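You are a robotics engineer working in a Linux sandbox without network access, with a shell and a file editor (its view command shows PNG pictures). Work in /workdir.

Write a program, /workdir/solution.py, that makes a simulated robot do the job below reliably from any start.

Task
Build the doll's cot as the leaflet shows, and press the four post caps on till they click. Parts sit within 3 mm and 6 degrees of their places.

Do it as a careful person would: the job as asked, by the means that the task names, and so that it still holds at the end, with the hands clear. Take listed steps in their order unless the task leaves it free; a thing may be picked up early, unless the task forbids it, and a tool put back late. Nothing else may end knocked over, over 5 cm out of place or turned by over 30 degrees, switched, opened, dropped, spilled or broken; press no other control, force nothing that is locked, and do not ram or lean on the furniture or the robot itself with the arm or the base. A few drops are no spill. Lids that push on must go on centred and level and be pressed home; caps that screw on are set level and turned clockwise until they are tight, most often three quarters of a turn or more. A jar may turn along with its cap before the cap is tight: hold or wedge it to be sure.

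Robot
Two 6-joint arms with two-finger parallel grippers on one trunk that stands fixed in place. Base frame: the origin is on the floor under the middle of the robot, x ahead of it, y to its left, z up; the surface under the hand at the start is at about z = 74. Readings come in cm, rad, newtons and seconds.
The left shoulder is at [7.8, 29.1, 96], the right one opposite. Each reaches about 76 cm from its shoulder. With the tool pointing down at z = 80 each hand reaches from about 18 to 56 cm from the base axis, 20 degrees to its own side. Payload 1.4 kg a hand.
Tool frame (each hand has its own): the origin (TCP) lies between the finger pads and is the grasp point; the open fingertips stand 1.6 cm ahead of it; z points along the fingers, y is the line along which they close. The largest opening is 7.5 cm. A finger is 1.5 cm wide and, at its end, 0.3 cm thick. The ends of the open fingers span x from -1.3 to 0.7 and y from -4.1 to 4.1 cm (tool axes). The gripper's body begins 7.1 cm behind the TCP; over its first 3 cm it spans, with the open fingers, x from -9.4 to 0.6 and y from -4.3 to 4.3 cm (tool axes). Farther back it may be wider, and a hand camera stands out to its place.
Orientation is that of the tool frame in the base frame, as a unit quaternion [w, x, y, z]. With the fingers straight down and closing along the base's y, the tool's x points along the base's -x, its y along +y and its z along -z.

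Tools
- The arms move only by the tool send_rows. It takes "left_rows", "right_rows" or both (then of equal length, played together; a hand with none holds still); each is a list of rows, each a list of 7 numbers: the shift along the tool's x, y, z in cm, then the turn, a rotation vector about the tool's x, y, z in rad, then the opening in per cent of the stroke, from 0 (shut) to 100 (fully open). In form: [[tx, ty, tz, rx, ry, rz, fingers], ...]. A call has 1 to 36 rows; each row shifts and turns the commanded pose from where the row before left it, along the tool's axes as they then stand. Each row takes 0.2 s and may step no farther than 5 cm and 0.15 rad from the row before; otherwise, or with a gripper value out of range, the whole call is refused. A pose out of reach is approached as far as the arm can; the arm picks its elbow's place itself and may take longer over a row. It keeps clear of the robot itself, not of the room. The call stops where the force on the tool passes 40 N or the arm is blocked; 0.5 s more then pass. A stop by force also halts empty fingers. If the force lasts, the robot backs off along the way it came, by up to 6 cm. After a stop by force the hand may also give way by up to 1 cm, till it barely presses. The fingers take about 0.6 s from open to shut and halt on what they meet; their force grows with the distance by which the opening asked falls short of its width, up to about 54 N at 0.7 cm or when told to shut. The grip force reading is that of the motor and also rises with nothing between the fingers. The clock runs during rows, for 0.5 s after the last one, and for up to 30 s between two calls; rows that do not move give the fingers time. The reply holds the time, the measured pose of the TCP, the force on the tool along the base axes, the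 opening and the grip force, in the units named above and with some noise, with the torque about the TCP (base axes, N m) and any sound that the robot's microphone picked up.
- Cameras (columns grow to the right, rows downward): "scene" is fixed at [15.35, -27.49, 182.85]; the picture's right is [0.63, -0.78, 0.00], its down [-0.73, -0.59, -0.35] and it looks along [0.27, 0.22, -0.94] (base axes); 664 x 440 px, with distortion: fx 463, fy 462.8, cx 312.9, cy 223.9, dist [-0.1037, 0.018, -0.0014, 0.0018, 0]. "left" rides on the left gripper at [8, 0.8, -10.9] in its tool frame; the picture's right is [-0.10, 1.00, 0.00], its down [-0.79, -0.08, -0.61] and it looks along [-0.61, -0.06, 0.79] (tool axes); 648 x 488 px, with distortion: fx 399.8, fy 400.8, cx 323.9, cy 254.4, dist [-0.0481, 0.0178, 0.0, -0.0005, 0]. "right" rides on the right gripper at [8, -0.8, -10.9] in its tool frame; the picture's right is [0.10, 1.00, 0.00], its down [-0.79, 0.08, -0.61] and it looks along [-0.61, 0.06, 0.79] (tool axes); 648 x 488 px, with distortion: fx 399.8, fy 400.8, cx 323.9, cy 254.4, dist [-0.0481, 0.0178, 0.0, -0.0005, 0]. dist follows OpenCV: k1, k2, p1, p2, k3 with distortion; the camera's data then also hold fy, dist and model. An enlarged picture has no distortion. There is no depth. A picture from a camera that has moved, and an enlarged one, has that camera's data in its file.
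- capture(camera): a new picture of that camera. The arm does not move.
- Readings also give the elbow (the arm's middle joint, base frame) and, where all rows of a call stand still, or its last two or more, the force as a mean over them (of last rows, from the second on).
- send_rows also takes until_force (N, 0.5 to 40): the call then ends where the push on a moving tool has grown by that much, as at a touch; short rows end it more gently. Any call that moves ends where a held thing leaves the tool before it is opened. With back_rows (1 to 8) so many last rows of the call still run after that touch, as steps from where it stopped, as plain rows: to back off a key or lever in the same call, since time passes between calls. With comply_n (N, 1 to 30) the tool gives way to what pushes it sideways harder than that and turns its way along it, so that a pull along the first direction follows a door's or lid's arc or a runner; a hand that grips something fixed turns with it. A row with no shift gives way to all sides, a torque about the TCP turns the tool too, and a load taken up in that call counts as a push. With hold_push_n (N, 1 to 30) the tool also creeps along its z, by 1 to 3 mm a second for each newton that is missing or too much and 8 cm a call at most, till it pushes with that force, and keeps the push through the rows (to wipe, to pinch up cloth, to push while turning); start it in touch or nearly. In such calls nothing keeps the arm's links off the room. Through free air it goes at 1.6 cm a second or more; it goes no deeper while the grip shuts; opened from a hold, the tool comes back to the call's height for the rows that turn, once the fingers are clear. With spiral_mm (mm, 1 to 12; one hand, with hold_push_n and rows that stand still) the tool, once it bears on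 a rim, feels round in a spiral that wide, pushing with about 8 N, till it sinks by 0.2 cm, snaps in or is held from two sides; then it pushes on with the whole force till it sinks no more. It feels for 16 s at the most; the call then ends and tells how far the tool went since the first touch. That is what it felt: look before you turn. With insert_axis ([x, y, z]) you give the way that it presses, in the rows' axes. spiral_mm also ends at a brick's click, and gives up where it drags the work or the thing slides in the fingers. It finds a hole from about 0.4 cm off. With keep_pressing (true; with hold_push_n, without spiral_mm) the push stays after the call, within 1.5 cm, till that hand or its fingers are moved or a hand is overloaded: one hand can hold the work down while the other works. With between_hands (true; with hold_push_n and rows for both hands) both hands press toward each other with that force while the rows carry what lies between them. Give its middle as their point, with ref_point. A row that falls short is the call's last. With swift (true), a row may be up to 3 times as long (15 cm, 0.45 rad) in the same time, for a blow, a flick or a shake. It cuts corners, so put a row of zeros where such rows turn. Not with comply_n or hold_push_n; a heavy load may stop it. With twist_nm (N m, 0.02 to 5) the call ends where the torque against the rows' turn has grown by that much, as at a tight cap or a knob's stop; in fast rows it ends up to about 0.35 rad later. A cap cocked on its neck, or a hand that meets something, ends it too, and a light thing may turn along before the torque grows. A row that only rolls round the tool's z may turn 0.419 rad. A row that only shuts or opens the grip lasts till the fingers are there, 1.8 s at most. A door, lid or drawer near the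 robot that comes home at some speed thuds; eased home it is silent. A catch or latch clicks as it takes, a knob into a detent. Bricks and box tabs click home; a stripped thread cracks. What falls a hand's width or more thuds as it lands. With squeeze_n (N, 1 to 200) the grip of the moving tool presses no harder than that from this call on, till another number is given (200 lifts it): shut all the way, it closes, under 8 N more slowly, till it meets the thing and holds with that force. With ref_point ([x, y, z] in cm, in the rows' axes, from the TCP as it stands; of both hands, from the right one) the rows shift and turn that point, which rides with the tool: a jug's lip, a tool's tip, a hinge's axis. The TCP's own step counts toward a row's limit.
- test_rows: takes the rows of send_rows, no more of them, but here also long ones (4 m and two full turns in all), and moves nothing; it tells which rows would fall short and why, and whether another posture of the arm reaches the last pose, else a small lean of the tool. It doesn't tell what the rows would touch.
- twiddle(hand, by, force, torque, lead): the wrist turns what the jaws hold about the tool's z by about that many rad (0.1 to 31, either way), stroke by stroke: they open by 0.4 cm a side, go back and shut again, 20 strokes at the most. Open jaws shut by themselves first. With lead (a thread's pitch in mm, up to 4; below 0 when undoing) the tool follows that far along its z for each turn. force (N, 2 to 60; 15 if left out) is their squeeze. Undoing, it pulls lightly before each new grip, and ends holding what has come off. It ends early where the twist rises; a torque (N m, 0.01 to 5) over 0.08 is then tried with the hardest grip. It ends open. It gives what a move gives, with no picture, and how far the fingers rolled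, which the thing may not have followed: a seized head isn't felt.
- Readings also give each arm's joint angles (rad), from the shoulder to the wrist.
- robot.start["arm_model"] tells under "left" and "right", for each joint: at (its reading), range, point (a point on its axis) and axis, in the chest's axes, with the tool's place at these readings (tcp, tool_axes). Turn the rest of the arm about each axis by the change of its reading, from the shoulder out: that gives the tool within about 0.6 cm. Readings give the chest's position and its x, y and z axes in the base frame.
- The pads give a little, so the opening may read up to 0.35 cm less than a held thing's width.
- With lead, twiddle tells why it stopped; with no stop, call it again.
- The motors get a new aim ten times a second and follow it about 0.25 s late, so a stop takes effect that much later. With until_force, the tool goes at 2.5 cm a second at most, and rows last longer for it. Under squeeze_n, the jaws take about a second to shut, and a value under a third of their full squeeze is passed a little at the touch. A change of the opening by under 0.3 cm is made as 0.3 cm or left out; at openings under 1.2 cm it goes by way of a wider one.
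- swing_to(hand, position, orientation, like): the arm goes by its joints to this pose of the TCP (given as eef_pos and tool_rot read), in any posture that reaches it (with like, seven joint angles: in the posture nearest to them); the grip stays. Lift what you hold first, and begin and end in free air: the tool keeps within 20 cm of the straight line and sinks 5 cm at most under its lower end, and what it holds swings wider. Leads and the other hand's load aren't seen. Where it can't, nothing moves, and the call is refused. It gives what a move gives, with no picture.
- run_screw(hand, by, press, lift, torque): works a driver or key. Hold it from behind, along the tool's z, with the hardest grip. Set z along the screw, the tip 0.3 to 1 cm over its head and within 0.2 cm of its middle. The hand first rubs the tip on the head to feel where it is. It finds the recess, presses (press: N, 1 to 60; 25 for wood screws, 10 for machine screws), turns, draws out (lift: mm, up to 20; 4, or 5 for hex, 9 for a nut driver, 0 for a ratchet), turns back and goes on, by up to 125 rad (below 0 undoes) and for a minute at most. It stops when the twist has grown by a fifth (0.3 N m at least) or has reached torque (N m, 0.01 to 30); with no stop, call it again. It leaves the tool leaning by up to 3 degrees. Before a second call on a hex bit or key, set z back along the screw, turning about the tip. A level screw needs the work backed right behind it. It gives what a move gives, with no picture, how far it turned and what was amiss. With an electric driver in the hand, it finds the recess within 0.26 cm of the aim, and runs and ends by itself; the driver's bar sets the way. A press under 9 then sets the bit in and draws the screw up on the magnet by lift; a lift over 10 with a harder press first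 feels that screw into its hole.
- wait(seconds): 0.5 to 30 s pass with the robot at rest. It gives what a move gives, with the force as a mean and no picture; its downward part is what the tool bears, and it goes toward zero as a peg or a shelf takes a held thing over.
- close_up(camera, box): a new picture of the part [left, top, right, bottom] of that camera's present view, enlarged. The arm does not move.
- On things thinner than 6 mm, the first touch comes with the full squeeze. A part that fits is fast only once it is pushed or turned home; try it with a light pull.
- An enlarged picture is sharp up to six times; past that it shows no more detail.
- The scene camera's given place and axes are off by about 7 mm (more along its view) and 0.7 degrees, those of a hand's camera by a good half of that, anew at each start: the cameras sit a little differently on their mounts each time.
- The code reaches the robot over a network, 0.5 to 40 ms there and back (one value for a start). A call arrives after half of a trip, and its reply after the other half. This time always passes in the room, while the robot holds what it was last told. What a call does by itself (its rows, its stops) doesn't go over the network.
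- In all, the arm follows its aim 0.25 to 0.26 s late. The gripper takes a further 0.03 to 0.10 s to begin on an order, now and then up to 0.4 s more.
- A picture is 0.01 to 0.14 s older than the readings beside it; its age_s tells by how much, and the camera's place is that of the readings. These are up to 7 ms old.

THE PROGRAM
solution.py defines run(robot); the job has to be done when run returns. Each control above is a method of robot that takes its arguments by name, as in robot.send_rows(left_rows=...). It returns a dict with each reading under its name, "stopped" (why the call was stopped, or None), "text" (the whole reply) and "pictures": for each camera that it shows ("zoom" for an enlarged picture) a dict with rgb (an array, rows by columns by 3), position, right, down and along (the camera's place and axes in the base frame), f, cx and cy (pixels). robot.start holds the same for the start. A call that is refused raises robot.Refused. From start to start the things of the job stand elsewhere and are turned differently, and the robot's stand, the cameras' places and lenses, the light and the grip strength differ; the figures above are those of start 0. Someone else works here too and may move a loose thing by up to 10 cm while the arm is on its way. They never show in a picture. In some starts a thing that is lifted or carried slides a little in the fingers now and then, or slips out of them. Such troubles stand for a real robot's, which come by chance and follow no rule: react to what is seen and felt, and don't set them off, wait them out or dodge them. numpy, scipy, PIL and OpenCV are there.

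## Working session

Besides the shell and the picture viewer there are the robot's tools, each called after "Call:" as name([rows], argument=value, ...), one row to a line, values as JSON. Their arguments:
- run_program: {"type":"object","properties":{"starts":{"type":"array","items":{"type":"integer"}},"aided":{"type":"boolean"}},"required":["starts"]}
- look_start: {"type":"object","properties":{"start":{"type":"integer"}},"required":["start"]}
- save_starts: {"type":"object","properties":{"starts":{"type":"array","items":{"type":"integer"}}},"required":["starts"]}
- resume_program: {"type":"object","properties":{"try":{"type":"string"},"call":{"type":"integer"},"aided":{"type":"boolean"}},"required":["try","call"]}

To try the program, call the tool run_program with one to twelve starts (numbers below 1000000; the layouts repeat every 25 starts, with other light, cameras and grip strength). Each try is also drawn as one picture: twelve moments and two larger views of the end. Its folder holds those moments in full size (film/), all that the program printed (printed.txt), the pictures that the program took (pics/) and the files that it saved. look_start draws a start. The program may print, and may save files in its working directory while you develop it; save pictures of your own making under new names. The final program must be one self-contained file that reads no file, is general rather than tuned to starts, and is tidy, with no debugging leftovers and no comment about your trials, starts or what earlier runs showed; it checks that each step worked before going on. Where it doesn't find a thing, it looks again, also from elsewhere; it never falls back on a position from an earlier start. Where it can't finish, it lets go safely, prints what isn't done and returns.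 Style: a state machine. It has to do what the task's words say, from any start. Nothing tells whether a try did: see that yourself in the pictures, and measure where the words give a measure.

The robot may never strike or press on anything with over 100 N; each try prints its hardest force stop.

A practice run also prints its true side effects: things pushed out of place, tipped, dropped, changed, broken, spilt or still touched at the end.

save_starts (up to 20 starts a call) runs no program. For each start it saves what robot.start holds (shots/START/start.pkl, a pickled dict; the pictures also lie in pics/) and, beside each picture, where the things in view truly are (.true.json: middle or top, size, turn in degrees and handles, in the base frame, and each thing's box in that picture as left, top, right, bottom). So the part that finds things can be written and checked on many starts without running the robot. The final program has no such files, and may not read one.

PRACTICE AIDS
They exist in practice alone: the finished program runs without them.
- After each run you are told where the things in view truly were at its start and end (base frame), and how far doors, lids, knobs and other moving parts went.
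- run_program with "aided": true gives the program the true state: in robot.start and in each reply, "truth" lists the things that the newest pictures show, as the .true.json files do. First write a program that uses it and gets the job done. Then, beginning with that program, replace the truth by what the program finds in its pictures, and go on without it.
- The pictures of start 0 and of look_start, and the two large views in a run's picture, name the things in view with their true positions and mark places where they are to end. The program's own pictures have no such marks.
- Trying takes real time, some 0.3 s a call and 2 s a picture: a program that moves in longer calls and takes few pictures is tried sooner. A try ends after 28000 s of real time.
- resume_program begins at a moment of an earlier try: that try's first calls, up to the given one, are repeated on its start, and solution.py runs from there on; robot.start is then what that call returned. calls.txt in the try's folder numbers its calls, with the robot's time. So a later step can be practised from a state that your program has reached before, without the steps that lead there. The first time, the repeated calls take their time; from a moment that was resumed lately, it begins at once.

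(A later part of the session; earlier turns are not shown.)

Call:
run_program(starts=[213,215,216,218,221,224,206,210,214,217,220,222])

```text
start 213: the program ran to its end; ended at 1620 s after 1151 calls; force stops 0; side effects: none; picture: runs/031_start213/film.png
truly, at the start (base frame, cm): cot frame middle [42.9, -6.6, 82.0], turned -4.0 degrees; bed slat middle [54.8, -36.3, 74.5], turned -100.0 degrees; bed slat middle [33.4, -22.1, 74.5], turned 87.0 degrees; bed slat middle [64.0, -16.6, 74.5], turned -161.0 degrees; headboard middle [63.0, 13.5, 80.2], turned -82.0 degrees; footboard middle [64.2, 6.0, 78.7], turned -82.0 degrees; cot spindle middle [36.4, 24.9, 80.6], turned -168.0 degrees; cot spindle middle [37.3, 20.5, 80.6], turned -168.0 degrees; cot spindle middle [38.2, 16.1, 80.6], turned -168.0 degrees; cot spindle middle [39.1, 11.7, 80.6], turned -168.0 degrees; cot spindle middle [41.3, 25.9, 80.6], turned -168.0 degrees; cot spindle middle [42.2, 21.5, 80.6], turned -168.0 degrees; cot spindle middle [43.1, 17.1, 80.6], turned -168.0 degrees; cot spindle middle [44.0, 12.7, 80.6], turned -168.0 degrees; top rail middle [37.4, -46.3, 74.7], turned -87.0 degrees; top rail middle [43.5, -44.4, 74.7], turned -92.0 degrees
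truly, at the end (base frame, cm): cot frame middle [39.3, -13.3, 82.0], turned 74.0 degrees; bed slat middle [37.6, -19.9, 78.3], turned -106.0 degrees; bed slat middle [41.2, -6.8, 78.3], turned 74.0 degrees; bed slat middle [39.4, -13.4, 78.3], turned 74.0 degrees; headboard middle [36.1, -24.8, 84.4], turned -105.0 degrees; footboard middle [42.5, -1.9, 82.9], turned -106.0 degrees; cot spindle middle [32.6, -13.8, 83.2], turned 97.0 degrees; cot spindle middle [33.8, -9.4, 83.2], turned 164.0 degrees; cot spindle middle [43.7, -21.7, 83.2], turned 120.0 degrees; cot spindle middle [46.1, -12.8, 83.2], turned 165.0 degrees; cot spindle middle [31.3, -18.3, 83.2], turned -128.0 degrees; cot spindle middle [35.0, -5.0, 83.2], turned 143.0 degrees; cot spindle middle [44.9, -17.3, 83.2], turned 97.0 degrees; cot spindle middle [47.4, -8.4, 83.2], turned -128.0 degrees; top rail middle [33.2, -11.6, 88.2], turned 74.0 degrees; top rail middle [45.5, -15.0, 88.2], turned 74.0 degrees
The cot is built.
filled 19 [1151] [241] 100

start 215: the program ran to its end; ended at 1435 s after 1037 calls; force stops 0; side effects: none; picture: runs/031_start215/film.png
truly, at the start (base frame, cm): cot frame middle [46.1, -3.0, 82.0], turned 8.0 degrees; bed slat middle [43.1, -29.5, 74.5], turned -83.0 degrees; bed slat middle [55.6, -35.8, 74.5], turned -109.0 degrees; bed slat middle [43.7, -41.5, 74.5], turned 14.0 degrees; headboard middle [56.3, 21.0, 80.2], turned -119.0 degrees; footboard middle [52.6, 14.3, 78.7], turned -119.0 degrees; cot spindle middle [33.1, 26.6, 80.6], turned 177.0 degrees; cot spindle middle [32.8, 22.1, 80.6], turned 177.0 degrees; cot spindle middle [32.6, 17.6, 80.6], turned 177.0 degrees; cot spindle middle [32.3, 13.1, 80.6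], turned 177.0 degrees; cot spindle middle [38.1, 26.3, 80.6], turned 177.0 degrees; cot spindle middle [37.8, 21.8, 80.6], turned 177.0 degrees; cot spindle middle [37.6, 17.3, 80.6], turned 177.0 degrees; cot spindle middle [37.3, 12.8, 80.6], turned 177.0 degrees; top rail middle [34.0, -40.1, 74.7], turned -91.0 degrees; top rail middle [28.9, -42.5, 74.7], turned -91.0 degrees
truly, at the end (base frame, cm): cot frame middle [37.2, -3.8, 82.0], turned 15.0 degrees; bed slat middle [37.2, -3.8, 78.3], turned 15.0 degrees; bed slat middle [30.6, -5.6, 78.3], turned 15.0 degrees; bed slat middle [43.8, -2.2, 78.3], turned -165.0 degrees; headboard middle [48.7, -0.8, 84.4], turned -165.0 degrees; footboard middle [25.7, -6.8, 82.9], turned -165.0 degrees; cot spindle middle [28.9, 0.6, 83.2], turned 106.0 degrees; cot spindle middle [33.4, 1.8, 83.2], turned 172.0 degrees; cot spindle middle [45.5, -8.2, 83.2], turned 105.0 degrees; cot spindle middle [41.1, -9.4, 83.2], turned 127.0 degrees; cot spindle middle [37.8, 3.0, 83.2], turned 59.0 degrees; cot spindle middle [32.2, -11.8, 83.2], turned 81.0 degrees; cot spindle middle [36.6, -10.6, 83.2], turned -142.0 degrees; cot spindle middle [42.3, 4.1, 83.2], turned 150.0 degrees; top rail middle [35.6, 2.4, 88.2], turned 15.0 degrees; top rail middle [38.8, -10.0, 88.2], turned 15.0 degrees
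The cot is built.
filled 19 [1037] [203] 97

start 216: the program ran to its end; ended at 1603 s after 1177 calls; force stops 0; side effects: none; picture: runs/031_start216/film.png
truly, at the start (base frame, cm): cot frame middle [47.9, -11.4, 82.0], turned 180.0 degrees; bed slat middle [58.7, -42.0, 74.5], turned -137.0 degrees; bed slat middle [25.7, -31.5, 74.5], turned -4.0 degrees; bed slat middle [58.6, -54.8, 74.5], turned -90.0 degrees; headboard middle [46.6, 16.6, 80.2], turned -83.0 degrees; footboard middle [47.5, 9.0, 78.7], turned -83.0 degrees; cot spindle middle [31.0, 20.0, 80.6], turned 161.0 degrees; cot spindle middle [29.5, 15.8, 80.6], turned 161.0 degrees; cot spindle middle [28.0, 11.5, 80.6], turned 161.0 degrees; cot spindle middle [26.5, 7.3, 80.6], turned 161.0 degrees; cot spindle middle [35.7, 18.4, 80.6], turned 161.0 degrees; cot spindle middle [34.2, 14.1, 80.6], turned 161.0 degrees; cot spindle middle [32.7, 9.9, 80.6], turned 161.0 degrees; cot spindle middle [31.2, 5.6, 80.6], turned 161.0 degrees; top rail middle [31.0, -50.5, 74.7], turned -89.0 degrees; top rail middle [43.5, -52.2, 74.7], turned -70.0 degrees
truly, at the end (base frame, cm): cot frame middle [44.4, -11.2, 82.0], turned 165.0 degrees; bed slat middle [50.9, -12.8, 78.3], turned -15.0 degrees; bed slat middle [37.8, -9.4, 78.3], turned -15.0 degrees; bed slat middle [44.3, -11.1, 78.3], turned -15.0 degrees; headboard middle [32.9, -8.1, 84.4], turned 165.0 degrees; footboard middle [55.9, -14.2, 82.9], turned -15.0 degrees; cot spindle middle [49.4, -19.1, 83.2], turned 76.0 degrees; cot spindle middle [45.0, -18.0, 83.2], turned 75.0 degrees; cot spindle middle [36.1, -15.6, 83.2], turned 164.0 degrees; cot spindle middle [40.5, -16.8, 83.2], turned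 -151.0 degrees; top rail middle [42.8, -17.3, 88.2], turned -15.0 degrees; top rail middle [46.0, -5.0, 88.2], turned -15.0 degrees; post cap middle [34.5, -1.9, 90.1], turned -5.0 degrees; post cap middle [54.2, -20.4, 90.1], turned 60.0 degrees; post cap middle [31.2, -14.3, 90.1], turned 120.0 degrees; post cap middle [57.5, -8.0, 90.1], turned -137.0 degrees
Setback: the left arm fell short.
The cot is built.
filled 19 [1177] [247] 112

start 218: the program ran to its end; ended at 1869 s after 1371 calls; force stops 0; side effects: none; picture: runs/031_start218/film.png
truly, at the start (base frame, cm): cot frame middle [59.3, -16.0, 82.0], turned 8.0 degrees; bed slat middle [62.9, -39.0, 74.5], turned -83.0 degrees; bed slat middle [75.4, -48.3, 74.5], turned 120.0 degrees; bed slat middle [64.7, -62.7, 74.5], turned 54.0 degrees; headboard middle [63.2, 12.8, 80.2], turned -58.0 degrees; footboard middle [67.3, 6.4, 78.7], turned -58.0 degrees; cot spindle middle [47.1, 18.0, 80.6], turned 166.0 degrees; cot spindle middle [46.0, 13.7, 80.6], turned 166.0 degrees; cot spindle middle [45.0, 9.3, 80.6], turned 166.0 degrees; cot spindle middle [43.9, 4.9, 80.6], turned 166.0 degrees; cot spindle middle [51.9, 16.9, 80.6], turned 166.0 degrees; cot spindle middle [50.9, 12.5, 80.6], turned 166.0 degrees; cot spindle middle [49.8, 8.1, 80.6], turned 166.0 degrees; cot spindle middle [48.8, 3.7, 80.6], turned 166.0 degrees; top rail middle [42.8, -61.5, 74.7], turned 97.0 degrees; top rail middle [50.6, -40.6, 74.7], turned -84.0 degrees
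truly, at the end (base frame, cm): cot frame middle [50.1, -19.2, 82.0], turned 75.0 degrees; bed slat middle [51.9, -12.7, 78.3], turned -105.0 degrees; bed slat middle [48.4, -25.8, 78.3], turned 75.0 degrees; bed slat middle [50.1, -19.2, 78.3], turned 75.0 degrees; headboard middle [53.1, -7.6, 84.4], turned -105.0 degrees; footboard middle [47.0, -30.6, 82.9], turned -105.0 degrees; cot spindle middle [44.5, -15.3, 83.2], turned -150.0 degrees; cot spindle middle [42.1, -24.2, 83.2], turned 98.0 degrees; cot spindle middle [55.7, -23.0, 83.2], turned 75.0 degrees; cot spindle middle [54.5, -27.5, 83.2], turned 97.0 degrees; cot spindle middle [45.7, -10.9, 83.2], turned 165.0 degrees; cot spindle middle [43.3, -19.7, 83.2], turned 165.0 degrees; cot spindle middle [58.0, -14.1, 83.2], turned 121.0 degrees; cot spindle middle [56.9, -18.6, 83.2], turned 165.0 degrees; top rail middle [56.3, -20.8, 88.2], turned -105.0 degrees; top rail middle [43.9, -17.5, 88.2], turned 75.0 degrees
The cot is built.
filled 19 [1371] [283] 141

start 221: the program ran to its end; ended at 1525 s after 1048 calls; force stops 0; side effects: none; picture: runs/031_start221/film.png
truly, at the start (base frame, cm): cot frame middle [50.1, -13.6, 82.0], turned -152.0 degrees; bed slat middle [56.8, -64.4, 74.5], turned -76.0 degrees; bed slat middle [49.0, -33.4, 74.5], turned -109.0 degrees; bed slat middle [57.8, -41.4, 74.5], turned -86.0 degrees; headboard middle [67.4, 13.3, 80.2], turned -97.0 degrees; footboard middle [66.5, 5.7, 78.7], turned -97.0 degrees; cot spindle middle [40.0, 17.7, 80.6], turned -160.0 degrees; cot spindle middle [41.5, 13.5, 80.6], turned -160.0 degrees; cot spindle middle [43.0, 9.2, 80.6], turned -160.0 degrees; cot spindle middle [44.5, 5.0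, 80.6], turned -160.0 degrees; cot spindle middle [44.7, 19.4, 80.6], turned -160.0 degrees; cot spindle middle [46.2, 15.1, 80.6], turned -160.0 degrees; cot spindle middle [47.7, 10.9, 80.6], turned -160.0 degrees; cot spindle middle [49.2, 6.7, 80.6], turned -160.0 degrees; top rail middle [69.5, -48.8, 74.7], turned -87.0 degrees; top rail middle [45.8, -58.4, 74.7], turned 85.0 degrees
truly, at the end (base frame, cm): cot frame middle [46.6, -13.5, 82.0], turned -135.0 degrees; bed slat middle [46.5, -13.5, 78.3], turned -135.0 degrees; bed slat middle [51.4, -8.8, 78.3], turned -135.0 degrees; bed slat middle [41.7, -18.4, 78.3], turned -135.0 degrees; headboard middle [55.0, -5.2, 84.4], turned -135.0 degrees; footboard middle [38.1, -22.0, 82.9], turned -135.0 degrees; cot spindle middle [37.1, -13.9, 83.2], turned 135.0 degrees; cot spindle middle [56.0, -13.2, 83.2], turned -158.0 degrees; cot spindle middle [46.2, -22.9, 83.2], turned -158.0 degrees; cot spindle middle [52.7, -16.5, 83.2], turned 135.0 degrees; cot spindle middle [40.4, -10.6, 83.2], turned 135.0 degrees; cot spindle middle [46.9, -4.1, 83.2], turned -112.0 degrees; cot spindle middle [43.7, -7.4, 83.2], turned -179.0 degrees; cot spindle middle [49.4, -19.7, 83.2], turned 179.0 degrees; top rail middle [51.1, -18.0, 88.2], turned 45.0 degrees; top rail middle [42.1, -9.0, 88.2], turned -135.0 degrees
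Setback: the right arm stopped in row 6 (right hand): the held thing left the tool; the commanded pose is now the measured one.
The cot is built.
filled 19 [1048] [222] 131

start 224: the program ran to its end; ended at 1575 s after 1147 calls; force stops 0; side effects: none; picture: runs/031_start224/film.png
truly, at the start (base frame, cm): cot frame middle [41.5, -19.5, 82.0], turned -90.0 degrees; bed slat middle [23.9, -23.7, 74.5], turned -27.0 degrees; bed slat middle [62.3, -47.8, 74.5], turned -71.0 degrees; bed slat middle [47.0, -57.1, 74.5], turned 132.0 degrees; headboard middle [52.0, 8.4, 80.2], turned -102.0 degrees; footboard middle [50.4, 1.0, 78.7], turned -102.0 degrees; cot spindle middle [26.7, 18.1, 80.6], turned -146.0 degrees; cot spindle middle [29.2, 14.4, 80.6], turned -146.0 degrees; cot spindle middle [31.8, 10.7, 80.6], turned -146.0 degrees; cot spindle middle [34.3, 7.0, 80.6], turned -146.0 degrees; cot spindle middle [30.8, 21.0, 80.6], turned -146.0 degrees; cot spindle middle [33.3, 17.3, 80.6], turned -146.0 degrees; cot spindle middle [35.9, 13.6, 80.6], turned -146.0 degrees; cot spindle middle [38.4, 9.9, 80.6], turned -146.0 degrees; top rail middle [31.6, -47.7, 74.7], turned -90.0 degrees; top rail middle [37.4, -47.3, 74.7], turned 87.0 degrees
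truly, at the end (base frame, cm): cot frame middle [41.7, -19.5, 82.0], turned -90.0 degrees; bed slat middle [41.7, -19.5, 78.3], turned -90.0 degrees; bed slat middle [41.6, -26.4, 78.3], turned -90.0 degrees; bed slat middle [41.7, -12.8, 78.3], turned 90.0 degrees; footboard middle [41.7, -31.4, 82.9], turned -90.0 degrees; cot spindle middle [48.1, -26.4, 83.2], turned 112.0 degrees; cot spindle middle [35.3, -17.2, 83.2], turned -135.0 degrees; cot spindle middle [35.3, -26.5, 83.2], turned -89.0 degrees; cot spindle middle [35.3, -12.6, 83.2], turned -136.0 degrees; cot spindle middle [35.3, -21.8, 83.2], turned 91.0 degrees; cot spindle middle [48.1, -17.2, 83.2], turned 157.0 degrees; cot spindle middle [48.1, -21.8, 83.2], turned -179.0 degrees; top rail middle [35.3, -19.5, 88.2], turned 90.0 degrees; top rail middle [48.1, -19.5, 88.2], turned 90.0 degrees; post cap middle [35.3, -31.4, 90.1], turned 33.0 degrees; post cap middle [48.0, -7.6, 90.1], turned -109.0 degrees
The cot is built.
filled 19 [1147] [228] 106

start 206: the program ran to its end; ended at 1428 s after 989 calls; force stops 0; side effects: none; picture: runs/031_start206/film.png
truly, at the start (base frame, cm): cot frame middle [42.1, -14.1, 82.0], turned 91.0 degrees; bed slat middle [44.9, -39.0, 74.5], turned -160.0 degrees; bed slat middle [59.3, -48.8, 74.5], turned -53.0 degrees; bed slat middle [43.6, -59.9, 74.5], turned -106.0 degrees; headboard middle [44.0, 11.2, 80.2], turned -102.0 degrees; footboard middle [42.4, 3.7, 78.7], turned -102.0 degrees; cot spindle middle [26.0, 20.0, 80.6], turned 174.0 degrees; cot spindle middle [25.5, 15.5, 80.6], turned 174.0 degrees; cot spindle middle [25.1, 11.1, 80.6], turned 174.0 degrees; cot spindle middle [24.6, 6.6, 80.6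], turned 174.0 degrees; cot spindle middle [30.9, 19.5, 80.6], turned 174.0 degrees; cot spindle middle [30.5, 15.0, 80.6], turned 174.0 degrees; cot spindle middle [30.0, 10.6, 80.6], turned 174.0 degrees; cot spindle middle [29.6, 6.1, 80.6], turned 174.0 degrees; top rail middle [27.3, -42.2, 74.7], turned -95.0 degrees; top rail middle [32.2, -49.4, 74.7], turned -90.0 degrees
truly, at the end (base frame, cm): cot frame middle [39.3, -18.6, 82.0], turned 91.0 degrees; bed slat middle [39.3, -18.6, 78.3], turned -89.0 degrees; bed slat middle [39.2, -11.9, 78.3], turned -89.0 degrees; bed slat middle [39.3, -25.5, 78.3], turned -89.0 degrees; headboard middle [39.1, -6.7, 84.4], turned -89.0 degrees; footboard middle [39.4, -30.5, 82.9], turned -89.0 degrees; cot spindle middle [45.7, -20.8, 83.2], turned 114.0 degrees; cot spindle middle [45.6, -11.6, 83.2], turned 91.0 degrees; cot spindle middle [33.0, -21.0, 83.2], turned 158.0 degrees; cot spindle middle [32.9, -16.4, 83.2], turned 159.0 degrees; cot spindle middle [32.9, -11.8, 83.2], turned 46.0 degrees; cot spindle middle [45.7, -16.2, 83.2], turned 90.0 degrees; cot spindle middle [45.8, -25.4, 83.2], turned 91.0 degrees; cot spindle middle [33.0, -25.6, 83.2], turned -179.0 degrees; top rail middle [32.9, -18.7, 88.2], turned 91.0 degrees; top rail middle [45.7, -18.5, 88.2], turned -89.0 degrees
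The cot is built.
filled 19 [989] [198] 106

start 210: the program ran to its end; ended at 1658 s after 1176 calls; force stops 0; side effects: none; picture: runs/031_start210/film.png
truly, at the start (base frame, cm): cot frame middle [51.1, -6.7, 82.0], turned 92.0 degrees; bed slat middle [69.8, -8.4, 74.5], turned -1.0 degrees; bed slat middle [58.9, -32.9, 74.5], turned -116.0 degrees; bed slat middle [71.6, -46.2, 74.5], turned 42.0 degrees; headboard middle [60.4, 30.7, 80.2], turned -95.0 degrees; footboard middle [59.7, 23.1, 78.7], turned -95.0 degrees; cot spindle middle [36.2, 34.6, 80.6], turned -162.0 degrees; cot spindle middle [37.6, 30.3, 80.6], turned -162.0 degrees; cot spindle middle [39.0, 26.1, 80.6], turned -162.0 degrees; cot spindle middle [40.4, 21.8, 80.6], turned -162.0 degrees; cot spindle middle [40.9, 36.2, 80.6], turned -162.0 degrees; cot spindle middle [42.3, 31.9, 80.6], turned -162.0 degrees; cot spindle middle [43.7, 27.6, 80.6], turned -162.0 degrees; cot spindle middle [45.1, 23.4, 80.6], turned -162.0 degrees; top rail middle [47.7, -37.6, 74.7], turned 104.0 degrees; top rail middle [39.2, -28.7, 74.7], turned 90.0 degrees
truly, at the end (base frame, cm): cot frame middle [37.8, 0.2, 82.0], turned 76.0 degrees; bed slat middle [36.0, -6.4, 78.3], turned -104.0 degrees; bed slat middle [39.4, 6.7, 78.3], turned -104.0 degrees; bed slat middle [37.7, 0.2, 78.3], turned 76.0 degrees; headboard middle [34.9, -11.3, 84.4], turned -104.0 degrees; footboard middle [40.7, 11.7, 82.9], turned -105.0 degrees; cot spindle middle [31.0, -0.5, 83.2], turned 121.0 degrees; cot spindle middle [45.7, 5.3, 83.2], turned -104.0 degrees; cot spindle middle [33.3, 8.4, 83.2], turned 121.0 degrees; cot spindle middle [44.6, 0.8, 83.2], turned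 -126.0 degrees; cot spindle middle [32.2, 4.0, 83.2], turned 121.0 degrees; cot spindle middle [43.4, -3.7, 83.2], turned -105.0 degrees; cot spindle middle [29.9, -4.9, 83.2], turned -172.0 degrees; cot spindle middle [42.3, -8.1, 83.2], turned 165.0 degrees; top rail middle [44.0, -1.4, 88.2], turned -104.0 degrees; top rail middle [31.6, 1.8, 88.2], turned 75.0 degrees
The cot is built.
filled 19 [1176] [227] 123

start 214: the program ran to its end; ended at 1497 s after 1014 calls; force stops 0; side effects: none; picture: runs/031_start214/film.png
truly, at the start (base frame, cm): cot frame middle [53.6, -6.2, 82.0], turned 3.0 degrees; bed slat middle [46.5, -27.6, 74.5], turned 2.0 degrees; bed slat middle [65.4, -36.7, 74.5], turned -89.0 degrees; bed slat middle [53.5, -44.3, 74.5], turned -117.0 degrees; headboard middle [58.1, 26.3, 80.2], turned -119.0 degrees; footboard middle [54.4, 19.6, 78.7], turned -119.0 degrees; cot spindle middle [35.2, 36.1, 80.6], turned 175.0 degrees; cot spindle middle [34.8, 31.6, 80.6], turned 175.0 degrees; cot spindle middle [34.5, 27.1, 80.6], turned 175.0 degrees; cot spindle middle [34.1, 22.7, 80.6], turned 175.0 degrees; cot spindle middle [40.2, 35.7, 80.6], turned 175.0 degrees; cot spindle middle [39.8, 31.2, 80.6], turned 175.0 degrees; cot spindle middle [39.4, 26.7, 80.6], turned 175.0 degrees; cot spindle middle [39.1, 22.2, 80.6], turned 175.0 degrees; top rail middle [41.5, -35.0, 74.7], turned -90.0 degrees; top rail middle [48.8, -55.3, 74.7], turned -5.0 degrees
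truly, at the end (base frame, cm): cot frame middle [40.3, 3.6, 82.0], turned 90.0 degrees; bed slat middle [40.2, -3.2, 78.3], turned -90.0 degrees; headboard middle [40.3, -8.3, 84.4], turned -91.0 degrees; footboard middle [40.4, 15.5, 82.9], turned -91.0 degrees; cot spindle middle [33.9, 1.3, 83.2], turned 112.0 degrees; cot spindle middle [33.9, 5.9, 83.2], turned 135.0 degrees; cot spindle middle [46.7, -3.4, 83.2], turned -157.0 degrees; cot spindle middle [46.7, 1.2, 83.2], turned 91.0 degrees; cot spindle middle [46.7, 5.8, 83.2], turned 22.0 degrees; cot spindle middle [33.8, -3.3, 83.2], turned 180.0 degrees; cot spindle middle [46.8, 10.4, 83.2], turned 179.0 degrees; top rail middle [33.9, 3.6, 88.2], turned 90.0 degrees; top rail middle [46.7, 3.6, 88.2], turned 90.0 degrees; post cap middle [46.8, 15.4, 90.1], turned -56.0 degrees; post cap middle [34.0, 15.5, 90.1], turned -174.0 degrees; post cap middle [46.6, -8.4, 90.1], turned -73.0 degrees
The cot is built.
filled 19 [1014] [225] 121

start 217: the program ran to its end; ended at 364 s after 195 calls; force stops 0; side effects: cot frame is still touched; picture: runs/031_start217/film.png
truly, at the start (base frame, cm): cot frame middle [40.0, -22.6, 82.0], turned -91.0 degrees; bed slat middle [55.4, -29.7, 74.5], turned -22.0 degrees; bed slat middle [46.7, -51.8, 74.5], turned -125.0 degrees; headboard middle [54.6, 9.8, 80.2], turned -115.0 degrees; footboard middle [51.4, 2.8, 78.7], turned -115.0 degrees; cot spindle middle [30.3, 18.1, 80.6], turned -174.0 degrees; cot spindle middle [30.8, 13.7, 80.6], turned -174.0 degrees; cot spindle middle [31.2, 9.2, 80.6], turned -174.0 degrees; cot spindle middle [31.6, 4.7, 80.6], turned -174.0 degrees; cot spindle middle [35.3, 18.6, 80.6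], turned -174.0 degrees; cot spindle middle [35.7, 14.2, 80.6], turned -174.0 degrees; cot spindle middle [36.2, 9.7, 80.6], turned -174.0 degrees; cot spindle middle [36.6, 5.2, 80.6], turned -174.0 degrees; top rail middle [25.1, -48.7, 74.7], turned -108.0 degrees; top rail middle [33.9, -57.3, 74.7], turned 88.0 degrees; post cap middle [29.9, -1.0, 75.2], turned 118.0 degrees
truly, at the end (base frame, cm): cot frame middle [28.3, -21.5, 82.0], turned -115.0 degrees; bed slat middle [41.5, -22.0, 74.5], turned -60.0 degrees; bed slat middle [28.3, -21.6, 78.3], turned -115.0 degrees; bed slat middle [31.2, -15.4, 78.3], turned 65.0 degrees; headboard middle [54.6, 9.8, 80.2], turned -115.0 degrees; footboard middle [51.4, 2.8, 78.7], turned -115.0 degrees; cot spindle middle [30.3, 18.1, 80.6], turned -174.0 degrees; cot spindle middle [30.8, 13.7, 80.6], turned -174.0 degrees; cot spindle middle [31.2, 9.2, 80.6], turned -174.0 degrees; cot spindle middle [31.6, 4.7, 80.6], turned -174.0 degrees; cot spindle middle [35.3, 18.6, 80.6], turned -174.0 degrees; cot spindle middle [35.7, 14.2, 80.6], turned -174.0 degrees; cot spindle middle [36.2, 9.7, 80.6], turned -174.0 degrees; cot spindle middle [36.6, 5.2, 80.6], turned -174.0 degrees; top rail middle [25.0, -48.8, 74.7], turned -107.0 degrees; top rail middle [33.9, -57.3, 74.7], turned 88.0 degrees
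Setback: the right arm fell short.
Setback: there is no way to go on.
Setback: there is no way to go on.
Setback: there is no way to go on.
Setback: there is no way to go on.
Setback: there is no way to go on.
Setback: there is no way to go on.
Setback: there is no way to go on.
Setback: there is no way to go on.
Setback: there is no way to go on.
Not done: 1 slat, 2 headboard or footboard, 8 spindle, 2 top rail, 4 post cap
filled 2 [195] [46] 43

start 220: the program ran to its end; ended at 1707 s after 1226 calls; force stops 0; side effects: none; picture: runs/031_start220/film.png
truly, at the start (base frame, cm): cot frame middle [49.4, -20.0, 82.0], turned -38.0 degrees; bed slat middle [64.9, -38.5, 74.5], turned -100.0 degrees; bed slat middle [57.0, -50.2, 74.5], turned 74.0 degrees; bed slat middle [63.4, -62.2, 74.5], turned -92.0 degrees; headboard middle [60.2, 12.7, 80.2], turned -96.0 degrees; footboard middle [59.5, 5.1, 78.7], turned -96.0 degrees; cot spindle middle [41.3, 21.3, 80.6], turned -171.0 degrees; cot spindle middle [41.9, 16.9, 80.6], turned -171.0 degrees; cot spindle middle [42.6, 12.4, 80.6], turned -171.0 degrees; cot spindle middle [43.3, 8.0, 80.6], turned -171.0 degrees; cot spindle middle [46.2, 22.1, 80.6], turned -171.0 degrees; cot spindle middle [46.9, 17.6, 80.6], turned -171.0 degrees; cot spindle middle [47.5, 13.2, 80.6], turned -171.0 degrees; cot spindle middle [48.2, 8.7, 80.6], turned -171.0 degrees; top rail middle [45.2, -51.2, 74.7], turned -102.0 degrees; top rail middle [33.7, -59.0, 74.7], turned -94.0 degrees
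truly, at the end (base frame, cm): cot frame middle [45.0, -16.3, 82.0], turned -15.0 degrees; bed slat middle [45.0, -16.3, 78.3], turned -15.0 degrees; bed slat middle [38.4, -14.6, 78.3], turned 165.0 degrees; bed slat middle [51.5, -18.1, 78.3], turned -15.0 degrees; headboard middle [33.6, -13.1, 84.4], turned 165.0 degrees; footboard middle [56.5, -19.3, 82.9], turned -15.0 degrees; cot spindle middle [48.9, -10.7, 83.2], turned -150.0 degrees; cot spindle middle [36.7, -20.6, 83.2], turned -151.0 degrees; cot spindle middle [41.1, -21.9, 83.2], turned 165.0 degrees; cot spindle middle [50.0, -24.2, 83.2], turned 97.0 degrees; cot spindle middle [44.5, -9.5, 83.2], turned -150.0 degrees; cot spindle middle [40.1, -8.3, 83.2], turned -173.0 degrees; cot spindle middle [45.6, -23.0, 83.2], turned 140.0 degrees; cot spindle middle [53.4, -11.9, 83.2], turned -172.0 degrees; top rail middle [46.7, -10.1, 88.2], turned -15.0 degrees; top rail middle [43.3, -22.4, 88.2], turned -15.0 degrees
The cot is built.
filled 19 [1226] [244] 136

start 222: the program ran to its end; ended at 1314 s after 940 calls; force stops 0; side effects: none; picture: runs/031_start222/film.png
truly, at the start (base frame, cm): cot frame middle [41.5, -24.5, 82.0], turned -90.0 degrees; bed slat middle [53.9, -41.3, 74.5], turned -7.0 degrees; bed slat middle [60.5, -59.3, 74.5], turned -140.0 degrees; bed slat middle [46.7, -70.3, 74.5], turned -178.0 degrees; headboard middle [50.8, 9.9, 80.2], turned -92.0 degrees; footboard middle [50.6, 2.3, 78.7], turned -92.0 degrees; cot spindle middle [34.7, 7.5, 80.6], turned 173.0 degrees; cot spindle middle [34.2, 3.0, 80.6], turned 173.0 degrees; cot spindle middle [33.6, -1.4, 80.6], turned 173.0 degrees; cot spindle middle [33.1, -5.9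, 80.6], turned 173.0 degrees; cot spindle middle [39.6, 6.9, 80.6], turned 173.0 degrees; cot spindle middle [39.1, 2.4, 80.6], turned 173.0 degrees; cot spindle middle [38.6, -2.0, 80.6], turned 173.0 degrees; cot spindle middle [38.0, -6.5, 80.6], turned 173.0 degrees; top rail middle [30.3, -57.3, 74.7], turned -89.0 degrees; top rail middle [39.1, -54.9, 74.7], turned 93.0 degrees
truly, at the end (base frame, cm): cot frame middle [40.8, -25.6, 82.0], turned -134.0 degrees; bed slat middle [45.5, -20.7, 78.3], turned 46.0 degrees; bed slat middle [40.7, -25.6, 78.3], turned -134.0 degrees; bed slat middle [36.1, -30.4, 78.3], turned -134.0 degrees; headboard middle [49.0, -17.0, 84.4], turned -134.0 degrees; footboard middle [32.6, -34.2, 82.9], turned -134.0 degrees; cot spindle middle [37.8, -19.5, 83.2], turned 155.0 degrees; cot spindle middle [43.8, -31.7, 83.2], turned 46.0 degrees; cot spindle middle [47.0, -28.4, 83.2], turned 46.0 degrees; cot spindle middle [31.4, -26.1, 83.2], turned 90.0 degrees; cot spindle middle [50.2, -25.1, 83.2], turned 136.0 degrees; cot spindle middle [41.0, -16.2, 83.2], turned 159.0 degrees; cot spindle middle [34.6, -22.8, 83.2], turned 136.0 degrees; cot spindle middle [40.6, -35.0, 83.2], turned 46.0 degrees; top rail middle [36.2, -21.2, 88.2], turned 46.0 degrees; top rail middle [45.4, -30.1, 88.2], turned -134.0 degrees
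The cot is built.
filled 19 [940] [196] 97
```

```bash
cd /workdir && cut -c1-220 runs/031_start217/log.txt | sed -n 18,200p
```

```text
[40 p16 17s] frame in 16 right 693 0.91 0.84 0.79 x=1.0 [ 40.082 -22.91    1.542]
[43 p17 17s] frame in 17 right 706 0.95 0.92 0.85 x=1.1 [ 40.078 -22.935   1.541]
[45 p18 17s] frame in 18 right 657 0.98 0.97 0.93 x=1.5 [ 40.074 -22.952   1.541]
[48 p19 18s] frame in 19 right 679 0.93 0.91 0.80 x=0.9 [ 40.073 -22.958   1.541]
[50 p19 18s] == choose
[50 p19 21s] == approach right slat [ 46. -69.] to [6.8 0.  3.8] pitch 0.55 at [0.  0.  1.8] cost 4.7
[53 p20 21s] frame in 20 right None [ 40.073 -22.958   1.541]
[53 p20 21s]   loose slat 20 n=112 1.00 1.00 1.00 x=0.4
[55 p21 22s] frame in 21 right None [ 40.073 -22.958   1.541]
[55 p21 22s]   loose slat 21 n=77 1.00 1.00 1.00 x=0.3
[55 p21 22s] change [ 0.057  0.396 -0.019 -0.     0.    -0.015]
[55 p21 22s] == grip
[57 p21 22s] descent [-0.126 -0.034 -0.324  0.018  0.048 -0.002]
[61 p21 22s] grasp miss [-0.035 -0.016 -0.039  0.005  0.     0.008]
[63 p21 22s] opening 3.47 3.6
[64 p21 22s] == carry right slat [ 46. -69.] to [6.8 0.  3.8] pitch 0.55 at [0.  0.  1.8] cost 4.7
[67 p22 22s] frame in 22 right 604 0.95 0.90 0.88 x=1.3 [ 40.076 -22.953   1.541]
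[68 p23 22s]   held in 23 n=86 0.98 0.97 0.89 x=0.2 [ 0.02   0.004  0.012 -0.    -0.    -0.001] ERR None
[70 p24 22s] frame in 24 right 247 0.96 0.95 0.73 x=1.8 [ 40.085 -22.941   1.541]
[70 p24 22s]   held in 24 n=87 1.00 1.00 1.00 x=0.0 [ 0.017  0.003  0.014 -0.    -0.    -0.001] ERR None
[70 p24 22s] == dip
[77 p25 23s] frame in 25 right 267 0.95 0.93 0.82 x=0.8 [ 40.088 -22.938   1.541]
[77 p25 23s]   held in 25 n=88 1.00 1.00 1.00 x=0.1 [ 0.016  0.002  0.015 -0.    -0.    -0.001] ERR None
[77 p25 23s] miss [-0.189 -0.16  -0.101  0.003  0.027 -0.003]
[82 p26 23s] frame in 26 right 299 0.93 0.90 0.80 x=1.0 [ 40.09  -22.935   1.542]
[82 p26 23s]   held in 26 n=88 1.00 1.00 1.00 x=0.1 [ 0.015  0.002  0.017 -0.     0.    -0.001] ERR None
[82 p26 23s] miss [ 0.265  0.     0.119  0.024 -0.053  0.014]
[84 p27 23s] frame in 27 right 284 0.96 0.94 0.85 x=0.6 [ 40.089 -22.938   1.541]
[84 p27 23s]   held in 27 n=88 1.00 1.00 1.00 x=0.1 [ 0.015  0.002  0.018 -0.     0.    -0.001] ERR None
[84 p27 23s] miss [ 0.075 -0.069  0.012 -0.001 -0.021  0.005]
[88 p27 23s]   press [-0.902  0.502]
[90 p27 23s]   swayed [-0.887 -0.849]
[92 p28 23s] frame in 28 right 256 0.98 0.96 0.88 x=1.1 [ 40.068 -22.876   1.543]
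[92 p28 23s]   held in 28 n=46 1.00 1.00 1.00 x=0.1 [ 0.016  0.001  0.019 -0.     0.    -0.001] ERR None
[92 p28 23s]   corners [-0.827 -0.821]
[92 p28 23s] == seat
[93 p28 23s]   down -0.05489526834787739
[94 p28 23s]   home -0.07143022483018058 [2.8, -0.5, 4.1] 
[97 p28 24s] == check
[98 p29 24s] frame in 29 right 306 0.94 0.93 0.79 x=0.4 [ 40.045 -22.866   1.542]
[98 p29 24s] placed 82 1.0 [ 0.003 -0.001 -0.046 -0.001 -0.005  0.002] None 0.98 other 82 82 [ 0.05   0.001 -0.056  0.001 -0.003  0.003]
[98 p29 24s] == go_on
[98 p29 24s] == choose
[98 p29 24s] == approach right slat [ 47. -52.] to [0.  0.  3.8] pitch 0.15 at [0.  0.  1.8] cost 1.4
[102 p30 25s] frame in 30 right 230 0.99 0.99 0.95 x=0.6 [ 40.06  -22.87    1.542]
[102 p30 25s]   loose slat 30 n=112 0.96 0.96 0.91 x=0.2
[104 p31 25s] frame in 31 right None [ 40.06  -22.87    1.542]
[104 p31 25s]   loose slat 31 n=96 1.00 1.00 1.00 x=0.1
[104 p31 25s] change [ 0.237  0.106  0.001 -0.     0.     0.005]
[104 p31 25s] == grip
[106 p31 25s] descent [-0.13   0.139 -0.245  0.015  0.046  0.022]
[109 p31 25s] grasp miss [-0.063  0.042 -0.066 -0.018  0.019 -0.006]
[111 p31 25s] opening 3.49 3.6
[112 p31 25s] == carry right slat [ 47. -52.] to [0.  0.  3.8] pitch 0.15 at [0.  0.  1.8] cost 1.4
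[115 p32 25s] frame in 32 right 600 0.95 0.90 0.86 x=0.9 [ 40.074 -22.854   1.543]
[116 p33 25s]   held in 33 n=73 0.97 0.97 0.90 x=0.6 [-0.044 -0.     0.013  0.001  0.002  0.004] ERR None
[118 p34 25s] frame in 34 right 361 0.90 0.89 0.56 x=1.5 [ 40.09  -22.881   1.542]
[118 p34 25s]   held in 34 n=78 1.00 1.00 1.00 x=0.3 [-0.039  0.001  0.005  0.002  0.001  0.004] ERR None
[118 p34 25s] == dip
[126 p35 25s] frame in 35 right 332 0.89 0.88 0.66 x=1.1 [ 40.096 -22.879   1.542]
[126 p35 26s]   held in 35 n=78 1.00 0.99 1.00 x=0.1 [-0.037  0.001  0.004  0.002  0.     0.004] ERR None
[126 p35 26s] miss [ 0.05  -0.028  0.041 -0.009 -0.001 -0.009]
[130 p35 26s]   press [-0.678  0.63 ]
[132 p35 26s]   swayed [-0.888 -0.844]
[134 p36 26s] frame in 36 right 299 0.88 0.87 0.71 x=0.4 [ 40.126 -22.879   1.541]
[134 p36 26s]   held in 36 n=72 0.99 0.97 0.92 x=0.2 [-0.041  0.001  0.001  0.002  0.     0.004] ERR None
[134 p36 26s]   corners [-0.853 -0.807]
[134 p36 26s] == seat
[135 p36 26s]   down -0.058451482630530904
[136 p36 26s]   home -0.09810130212214574 [3.3, -0.1, 2.4] 
[139 p36 26s] == check
[140 p37 26s] frame in 37 right 387 0.90 0.89 0.63 x=0.6 [ 40.117 -22.877   1.541]
[140 p37 26s] placed 82 1.0 [ 0.002 -0.033 -0.057  0.006 -0.001 -0.003] None 1.0 other 96 82 [ 0.058 -0.043 -0.649  0.001  0.012 -0.003]
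[140 p37 26s] == go_on
[140 p37 26s] == choose
[140 p37 26s] == approach right slat [ 55. -30.] to [-6.8  0.   3.8] pitch 0.55 at [0.  0.  1.8] cost 4.7
[144 p38 26s] frame in 38 right 572 0.93 0.91 0.75 x=0.9 [ 40.108 -22.898   1.54 ]
[144 p38 26s]   loose slat 38 n=112 0.95 0.94 0.84 x=0.2
[146 p39 27s] frame in 39 right 197 0.94 0.85 0.82 x=1.3 [ 40.105 -22.889   1.541]
[146 p39 27s]   loose slat 39 False
[149 p40 27s] frame in 40 right 570 0.93 0.89 0.71 x=1.1 [ 40.106 -22.91    1.541]
[149 p40 27s]   loose slat 40 None
[151 p41 27s] frame in 41 right 374 0.98 0.98 0.97 x=1.0 [ 40.106 -22.899   1.541]
[151 p41 27s]   loose slat 41 n=46 0.93 0.93 0.22 x=0.2
[153 p42 27s] frame in 42 right 675 0.92 0.87 0.84 x=0.5 [ 40.107 -22.907   1.541]
[153 p42 27s]   loose slat 42 n=33 1.00 0.97 1.00 x=0.0
[153 p42 27s] change [ 7.615 -3.82   0.109  0.001  0.     0.173]
[153 p42 27s] == choose
[153 p42 28s] == approach right slat [ 50. -24.] to [ 25.  -27.4  74. ] pitch 0.30 at [-2.7  0.2  2.2] cost 3.2
[156 p43 29s] frame in 43 right 671 0.98 0.96 0.96 x=1.3 [ 40.102 -22.898   1.542]
[156 p43 29s]   loose slat 43 n=38 0.97 0.92 0.48 x=0.1
[158 p44 29s] frame in 44 right 111 1.00 0.98 1.00 x=1.1 [ 40.096 -22.887   1.542]
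[158 p44 29s]   loose slat 44 n=55 1.00 0.94 1.00 x=0.2
[158 p44 29s] change [ 0.001 -0.15  -0.093  0.     0.    -0.002]
[158 p44 29s] == drag
[160 p44 29s] descent [-0.021 -0.15  -0.09  -0.     0.009  0.001]
[161 p44 29s] touch [ 0.552  0.159  0.439  0.008 -0.113  0.01 ] [-9.2, 0.3, 5.5]
[163 p44 29s] TEXT ["right hand out of reach, approached as far as the arm can: row 7 (row 7: the arm would meet the robot's body; short by 0.3 cm and 0.0 rad)"]
[164 p44 29s] TROUBLE the right arm fell short
[164 p44 29s] == recover
[171 p44 29s] == choose
[171 p44 30s] == approach right slat [ 50. -24.] to [ 25.  -27.3  73.9] pitch 0.30 at [-2.7  0.2  2.2] cost 4.0
[175 p45 30s] frame in 45 right None [ 40.096 -22.887   1.542]
[175 p45 31s]   loose slat 45 n=65 0.72 0.57 0.26 x=0.3
[177 p46 31s] frame in 46 right None [ 40.096 -22.887   1.542]
[177 p46 31s]   loose slat 46 n=53 0.64 0.64 0.27 x=0.3
[177 p46 31s] change [16.475 -2.597  0.09  -0.    -0.    -1.804]
[177 p46 31s] == choose
[177 p46 32s] TROUBLE there is no way to go on
[177 p46 32s] == recover
[180 p46 32s] == choose
[180 p46 34s] TROUBLE there is no way to go on
[180 p46 34s] == recover
[182 p46 34s] == choose
[182 p46 35s] TROUBLE there is no way to go on
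[182 p46 35s] == recover
[184 p46 35s] == choose
[184 p46 37s] TROUBLE there is no way to go on
[184 p46 37s] == recover
[186 p46 37s] == choose
[186 p46 38s] TROUBLE there is no way to go on
[186 p46 38s] == recover
[188 p46 38s] == choose
[188 p46 39s] TROUBLE there is no way to go on
[188 p46 39s] == recover
[190 p46 39s] == choose
[190 p46 41s] TROUBLE there is no way to go on
[190 p46 41s] == recover
[192 p46 41s] == choose
[192 p46 42s] TROUBLE there is no way to go on
[192 p46 42s] == recover
[194 p46 42s] == choose
[194 p46 43s] TROUBLE there is no way to go on
[194 p46 43s] == give_up
[195 p46 43s] end
```

View /workdir/runs/031_start217/film.png

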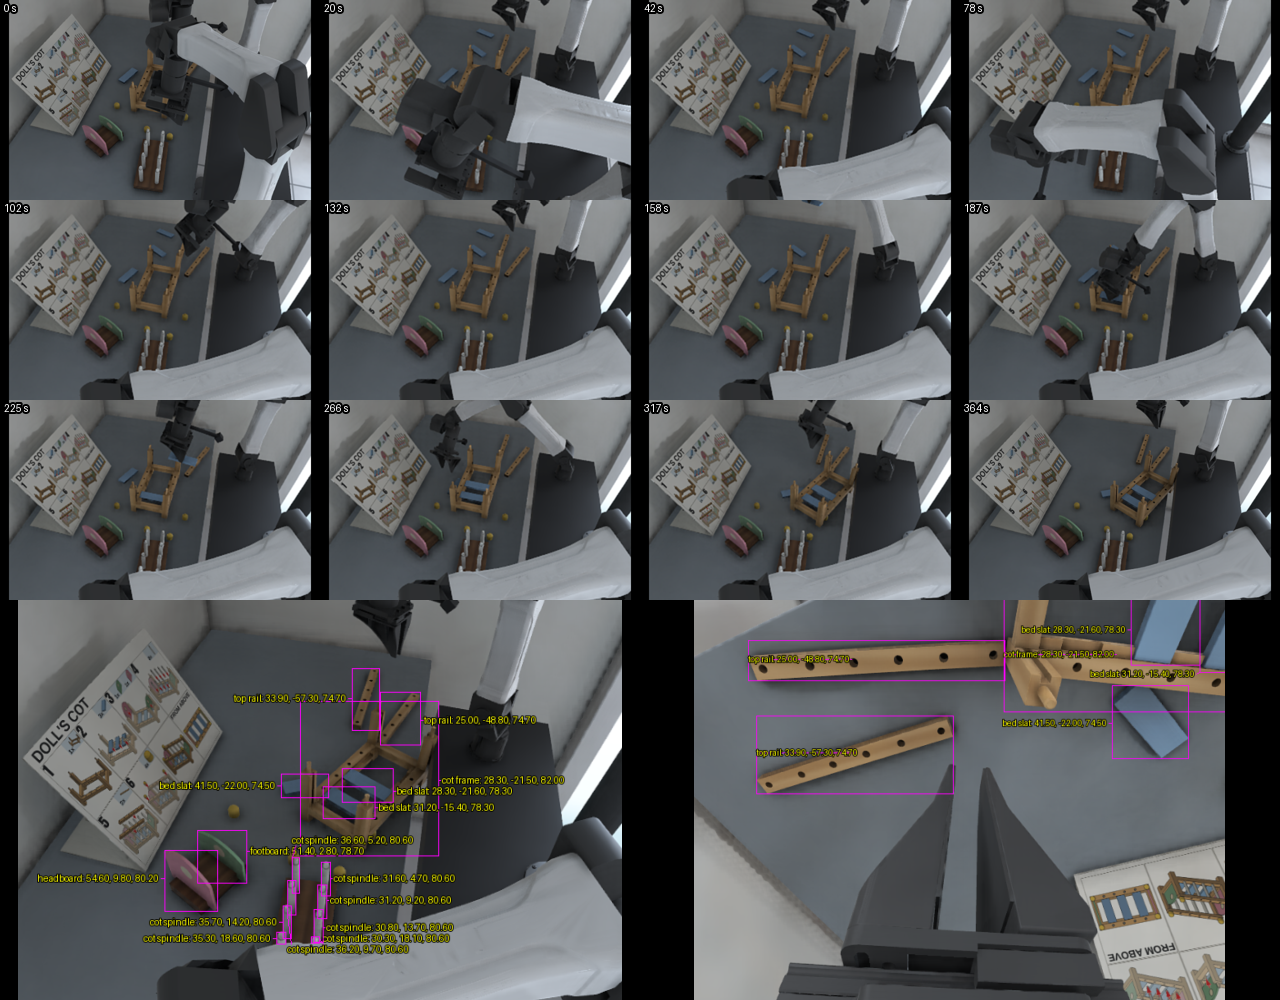

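```bash
cd /workdir && cat tools/dry.py; for d in runs/030_* runs/031_*; do echo -n "$d: "; grep -a -B60 "\] change" $d/log.txt | awk '/== approach/{a=$5" "$6" "$7} /\] change/{gsub(/[\[\]]/," "); if (sqrt($5*$5+$6*$6)>2) printf "%s call %s (%.1f %.1f); ", a,$1,$5,$6}'; echo; done
```

```text
"""dry run: perfect arms, things where believed; checks routes, reach, visibility"""
import sys,time,traceback; sys.path.insert(0,'/workdir/tools')
from dbg import *
ns=load(); globals().update(ns)
L=pickle.load(open('/workdir/layouts.pk','rb'))
START=pickle.load(open('/workdir/shots/0/start.pkl','rb'))
ns['dbg']=lambda *a:None; ns['truth_error']=lambda *a:None
OUT=[]; ns['print']=lambda *a: OUT.append('{'+' '.join(map(str,a))+'}')
ns['FRICTION'][:]=0; ns['STIFFNESS'][:]=1e9
PIC=Picture(START['pictures']['right'])
Arm.q=property(lambda s:s._q if hasattr(s,'_q') else inverse(s.hand,rest_pose(s.hand)))
Arm.opening=property(lambda s:getattr(s,'_o',7.5))
Arm.find_aim=lambda s:None
ROWS=[0,0]
def send(self,aims,still=0):
    aims=np.reshape(aims,(-1,6)); job=JOB[0]; ROWS[0]+=len(aims)+still; ROWS[1]+=1
    if len(aims):
        if room(aims).min()<0.0: OUT.append(f'<reach {STATE[0]} {room(aims).min():.1f}>')
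        if STATE[0] not in('survey',):
          e=job.errand; P=self.pose_at(aims)
          g=clearance(P,hand_balls(self.hand,self.opening),[t for t in job.sight.known(but=job.mover.load(self)) if not(e and t is e.thing and STATE[0] in('drag','grip','hand_over'))]).min()
          if g<0.1: OUT.append(f'<gap {STATE[0]} {g:.1f}>')
        self._q=self.aim=aims[-1]
    w=job.errand.width if job.errand else 0
    self._o=max(self.grip*.075,w if self.grip==0 else 0)
Arm.send=send
def press(self,f,p,rows=3): JOB[0].link.heard+='snap'; self.send([self.solve(raised(self.pose,-0.35 if STATE[0]!='seat' else 0))])
Arm.press=press
Sight.look=lambda s,arm: View(s.calibration,arm.hand,arm.q,arm.opening,PIC)
class F: hits=colour=count=100; share=1; x=np.zeros(6); good=lambda *a:True
def count(view,group,rest):
    sc=view.scene(group+rest); n=0
    for i in range(len(group)):
        o=Outline(PIC,sc,i,most=300); n+=(~o.faint).sum()
    return n
def sf(s,view,wide=False):
    n=count(view,[s.frame]+[t for t in s.kit if t.kind is RAIL and t.parent is s.frame],s.known(but=[s.frame]))
    if wide and n<100: OUT.append(f'<frame {STATE[0]} {n}>')
    return F if n>=50 else None
def sl(s,view,root,wide=True):
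    g=s.group(root); n=count(view,g,s.known(but=g))
    if n<40: OUT.append(f'<loose {root.kind.name} {STATE[0]} {n}>')
    return F if n>=30 else None
def sh(s,view,part):
    n=count(view,[part],s.known(but=[part]))
    if n<35: OUT.append(f'<held {part.kind.name} {STATE[0]} {n}>')
    return F if n>=25 else None
def fp(s,view,part,askew=False):
    n=count(view,[part],s.known(but=[part]))
    if n<25: OUT.append(f'<placed {part.kind.name} {n}>')
    f=F(); f.count=n; f.good=lambda *a:n>=25
    return f
Sight.sight_frame,Sight.sight_loose,Sight.sight_held,Sight.fit_placed=sf,sl,sh,fp
Sight.take_stock=lambda s,v:True
Calibration.learn_touch=lambda *a:None
JOB=[None]; STATE=['']
class R: start=dict(START,t=0); Refused=KeyError
for s in map(int,sys.argv[1:]):
    t0=time.time(); JOB[0]=job=Job(R); OUT.clear(); ROWS[:]=0,0
    for t,p in zip(job.sight.kit,L[s]): t.place=p
    job.calibration.put_frame(job.frame.place,np.ones(3)*.1)
    job.views=[job.sight.look(a) for a in job.arms.values()]
    state=job.calibrate
    try:
      while state:
        STATE[0]=state.__name__
        if STATE[0] in('drag','set_down','hand_over'): OUT.append(STATE[0][:4]+':'+job.errand.thing.kind.name[-4:])
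        if STATE[0]=="go_on": OUT.append(job.errand.thing.kind.name[-1])
        state=job.step(state)
    except Exception: OUT.append(traceback.format_exc()[-600:])
    o=[x for i,x in enumerate(OUT) if i==0 or x!=OUT[i-1] or len(x)==1]
    print(f"{s}:",' '.join(o),ROWS,f"{time.time()-t0:.0f}s",flush=True)
runs/030_start125: approach right post call 73 (-0.6 -4.8); 
runs/030_start126: 
runs/030_start127: approach right post call 86 (-8.7 -2.1); 
runs/030_start128: 
runs/030_start129: 
runs/030_start130: 
runs/030_start132: 
runs/030_start133: 
runs/030_start134: 
runs/030_start136: approach right slat call 126 (6.5 3.9); 
runs/030_start137: approach right slat call 301 (2.1 -6.9); 
runs/030_start144: 
runs/031_start206: 
runs/031_start210: 
runs/031_start213: approach right top call 906 (4.7 -0.1); 
runs/031_start214: 
runs/031_start215: 
runs/031_start216: 
runs/031_start217: approach right slat call 153 (7.6 -3.8); approach right slat call 177 (16.5 -2.6); 
runs/031_start218: approach right slat call 358 (-6.7 -0.4); 
runs/031_start220: 
runs/031_start221: 
runs/031_start222: 
runs/031_start224: 
```

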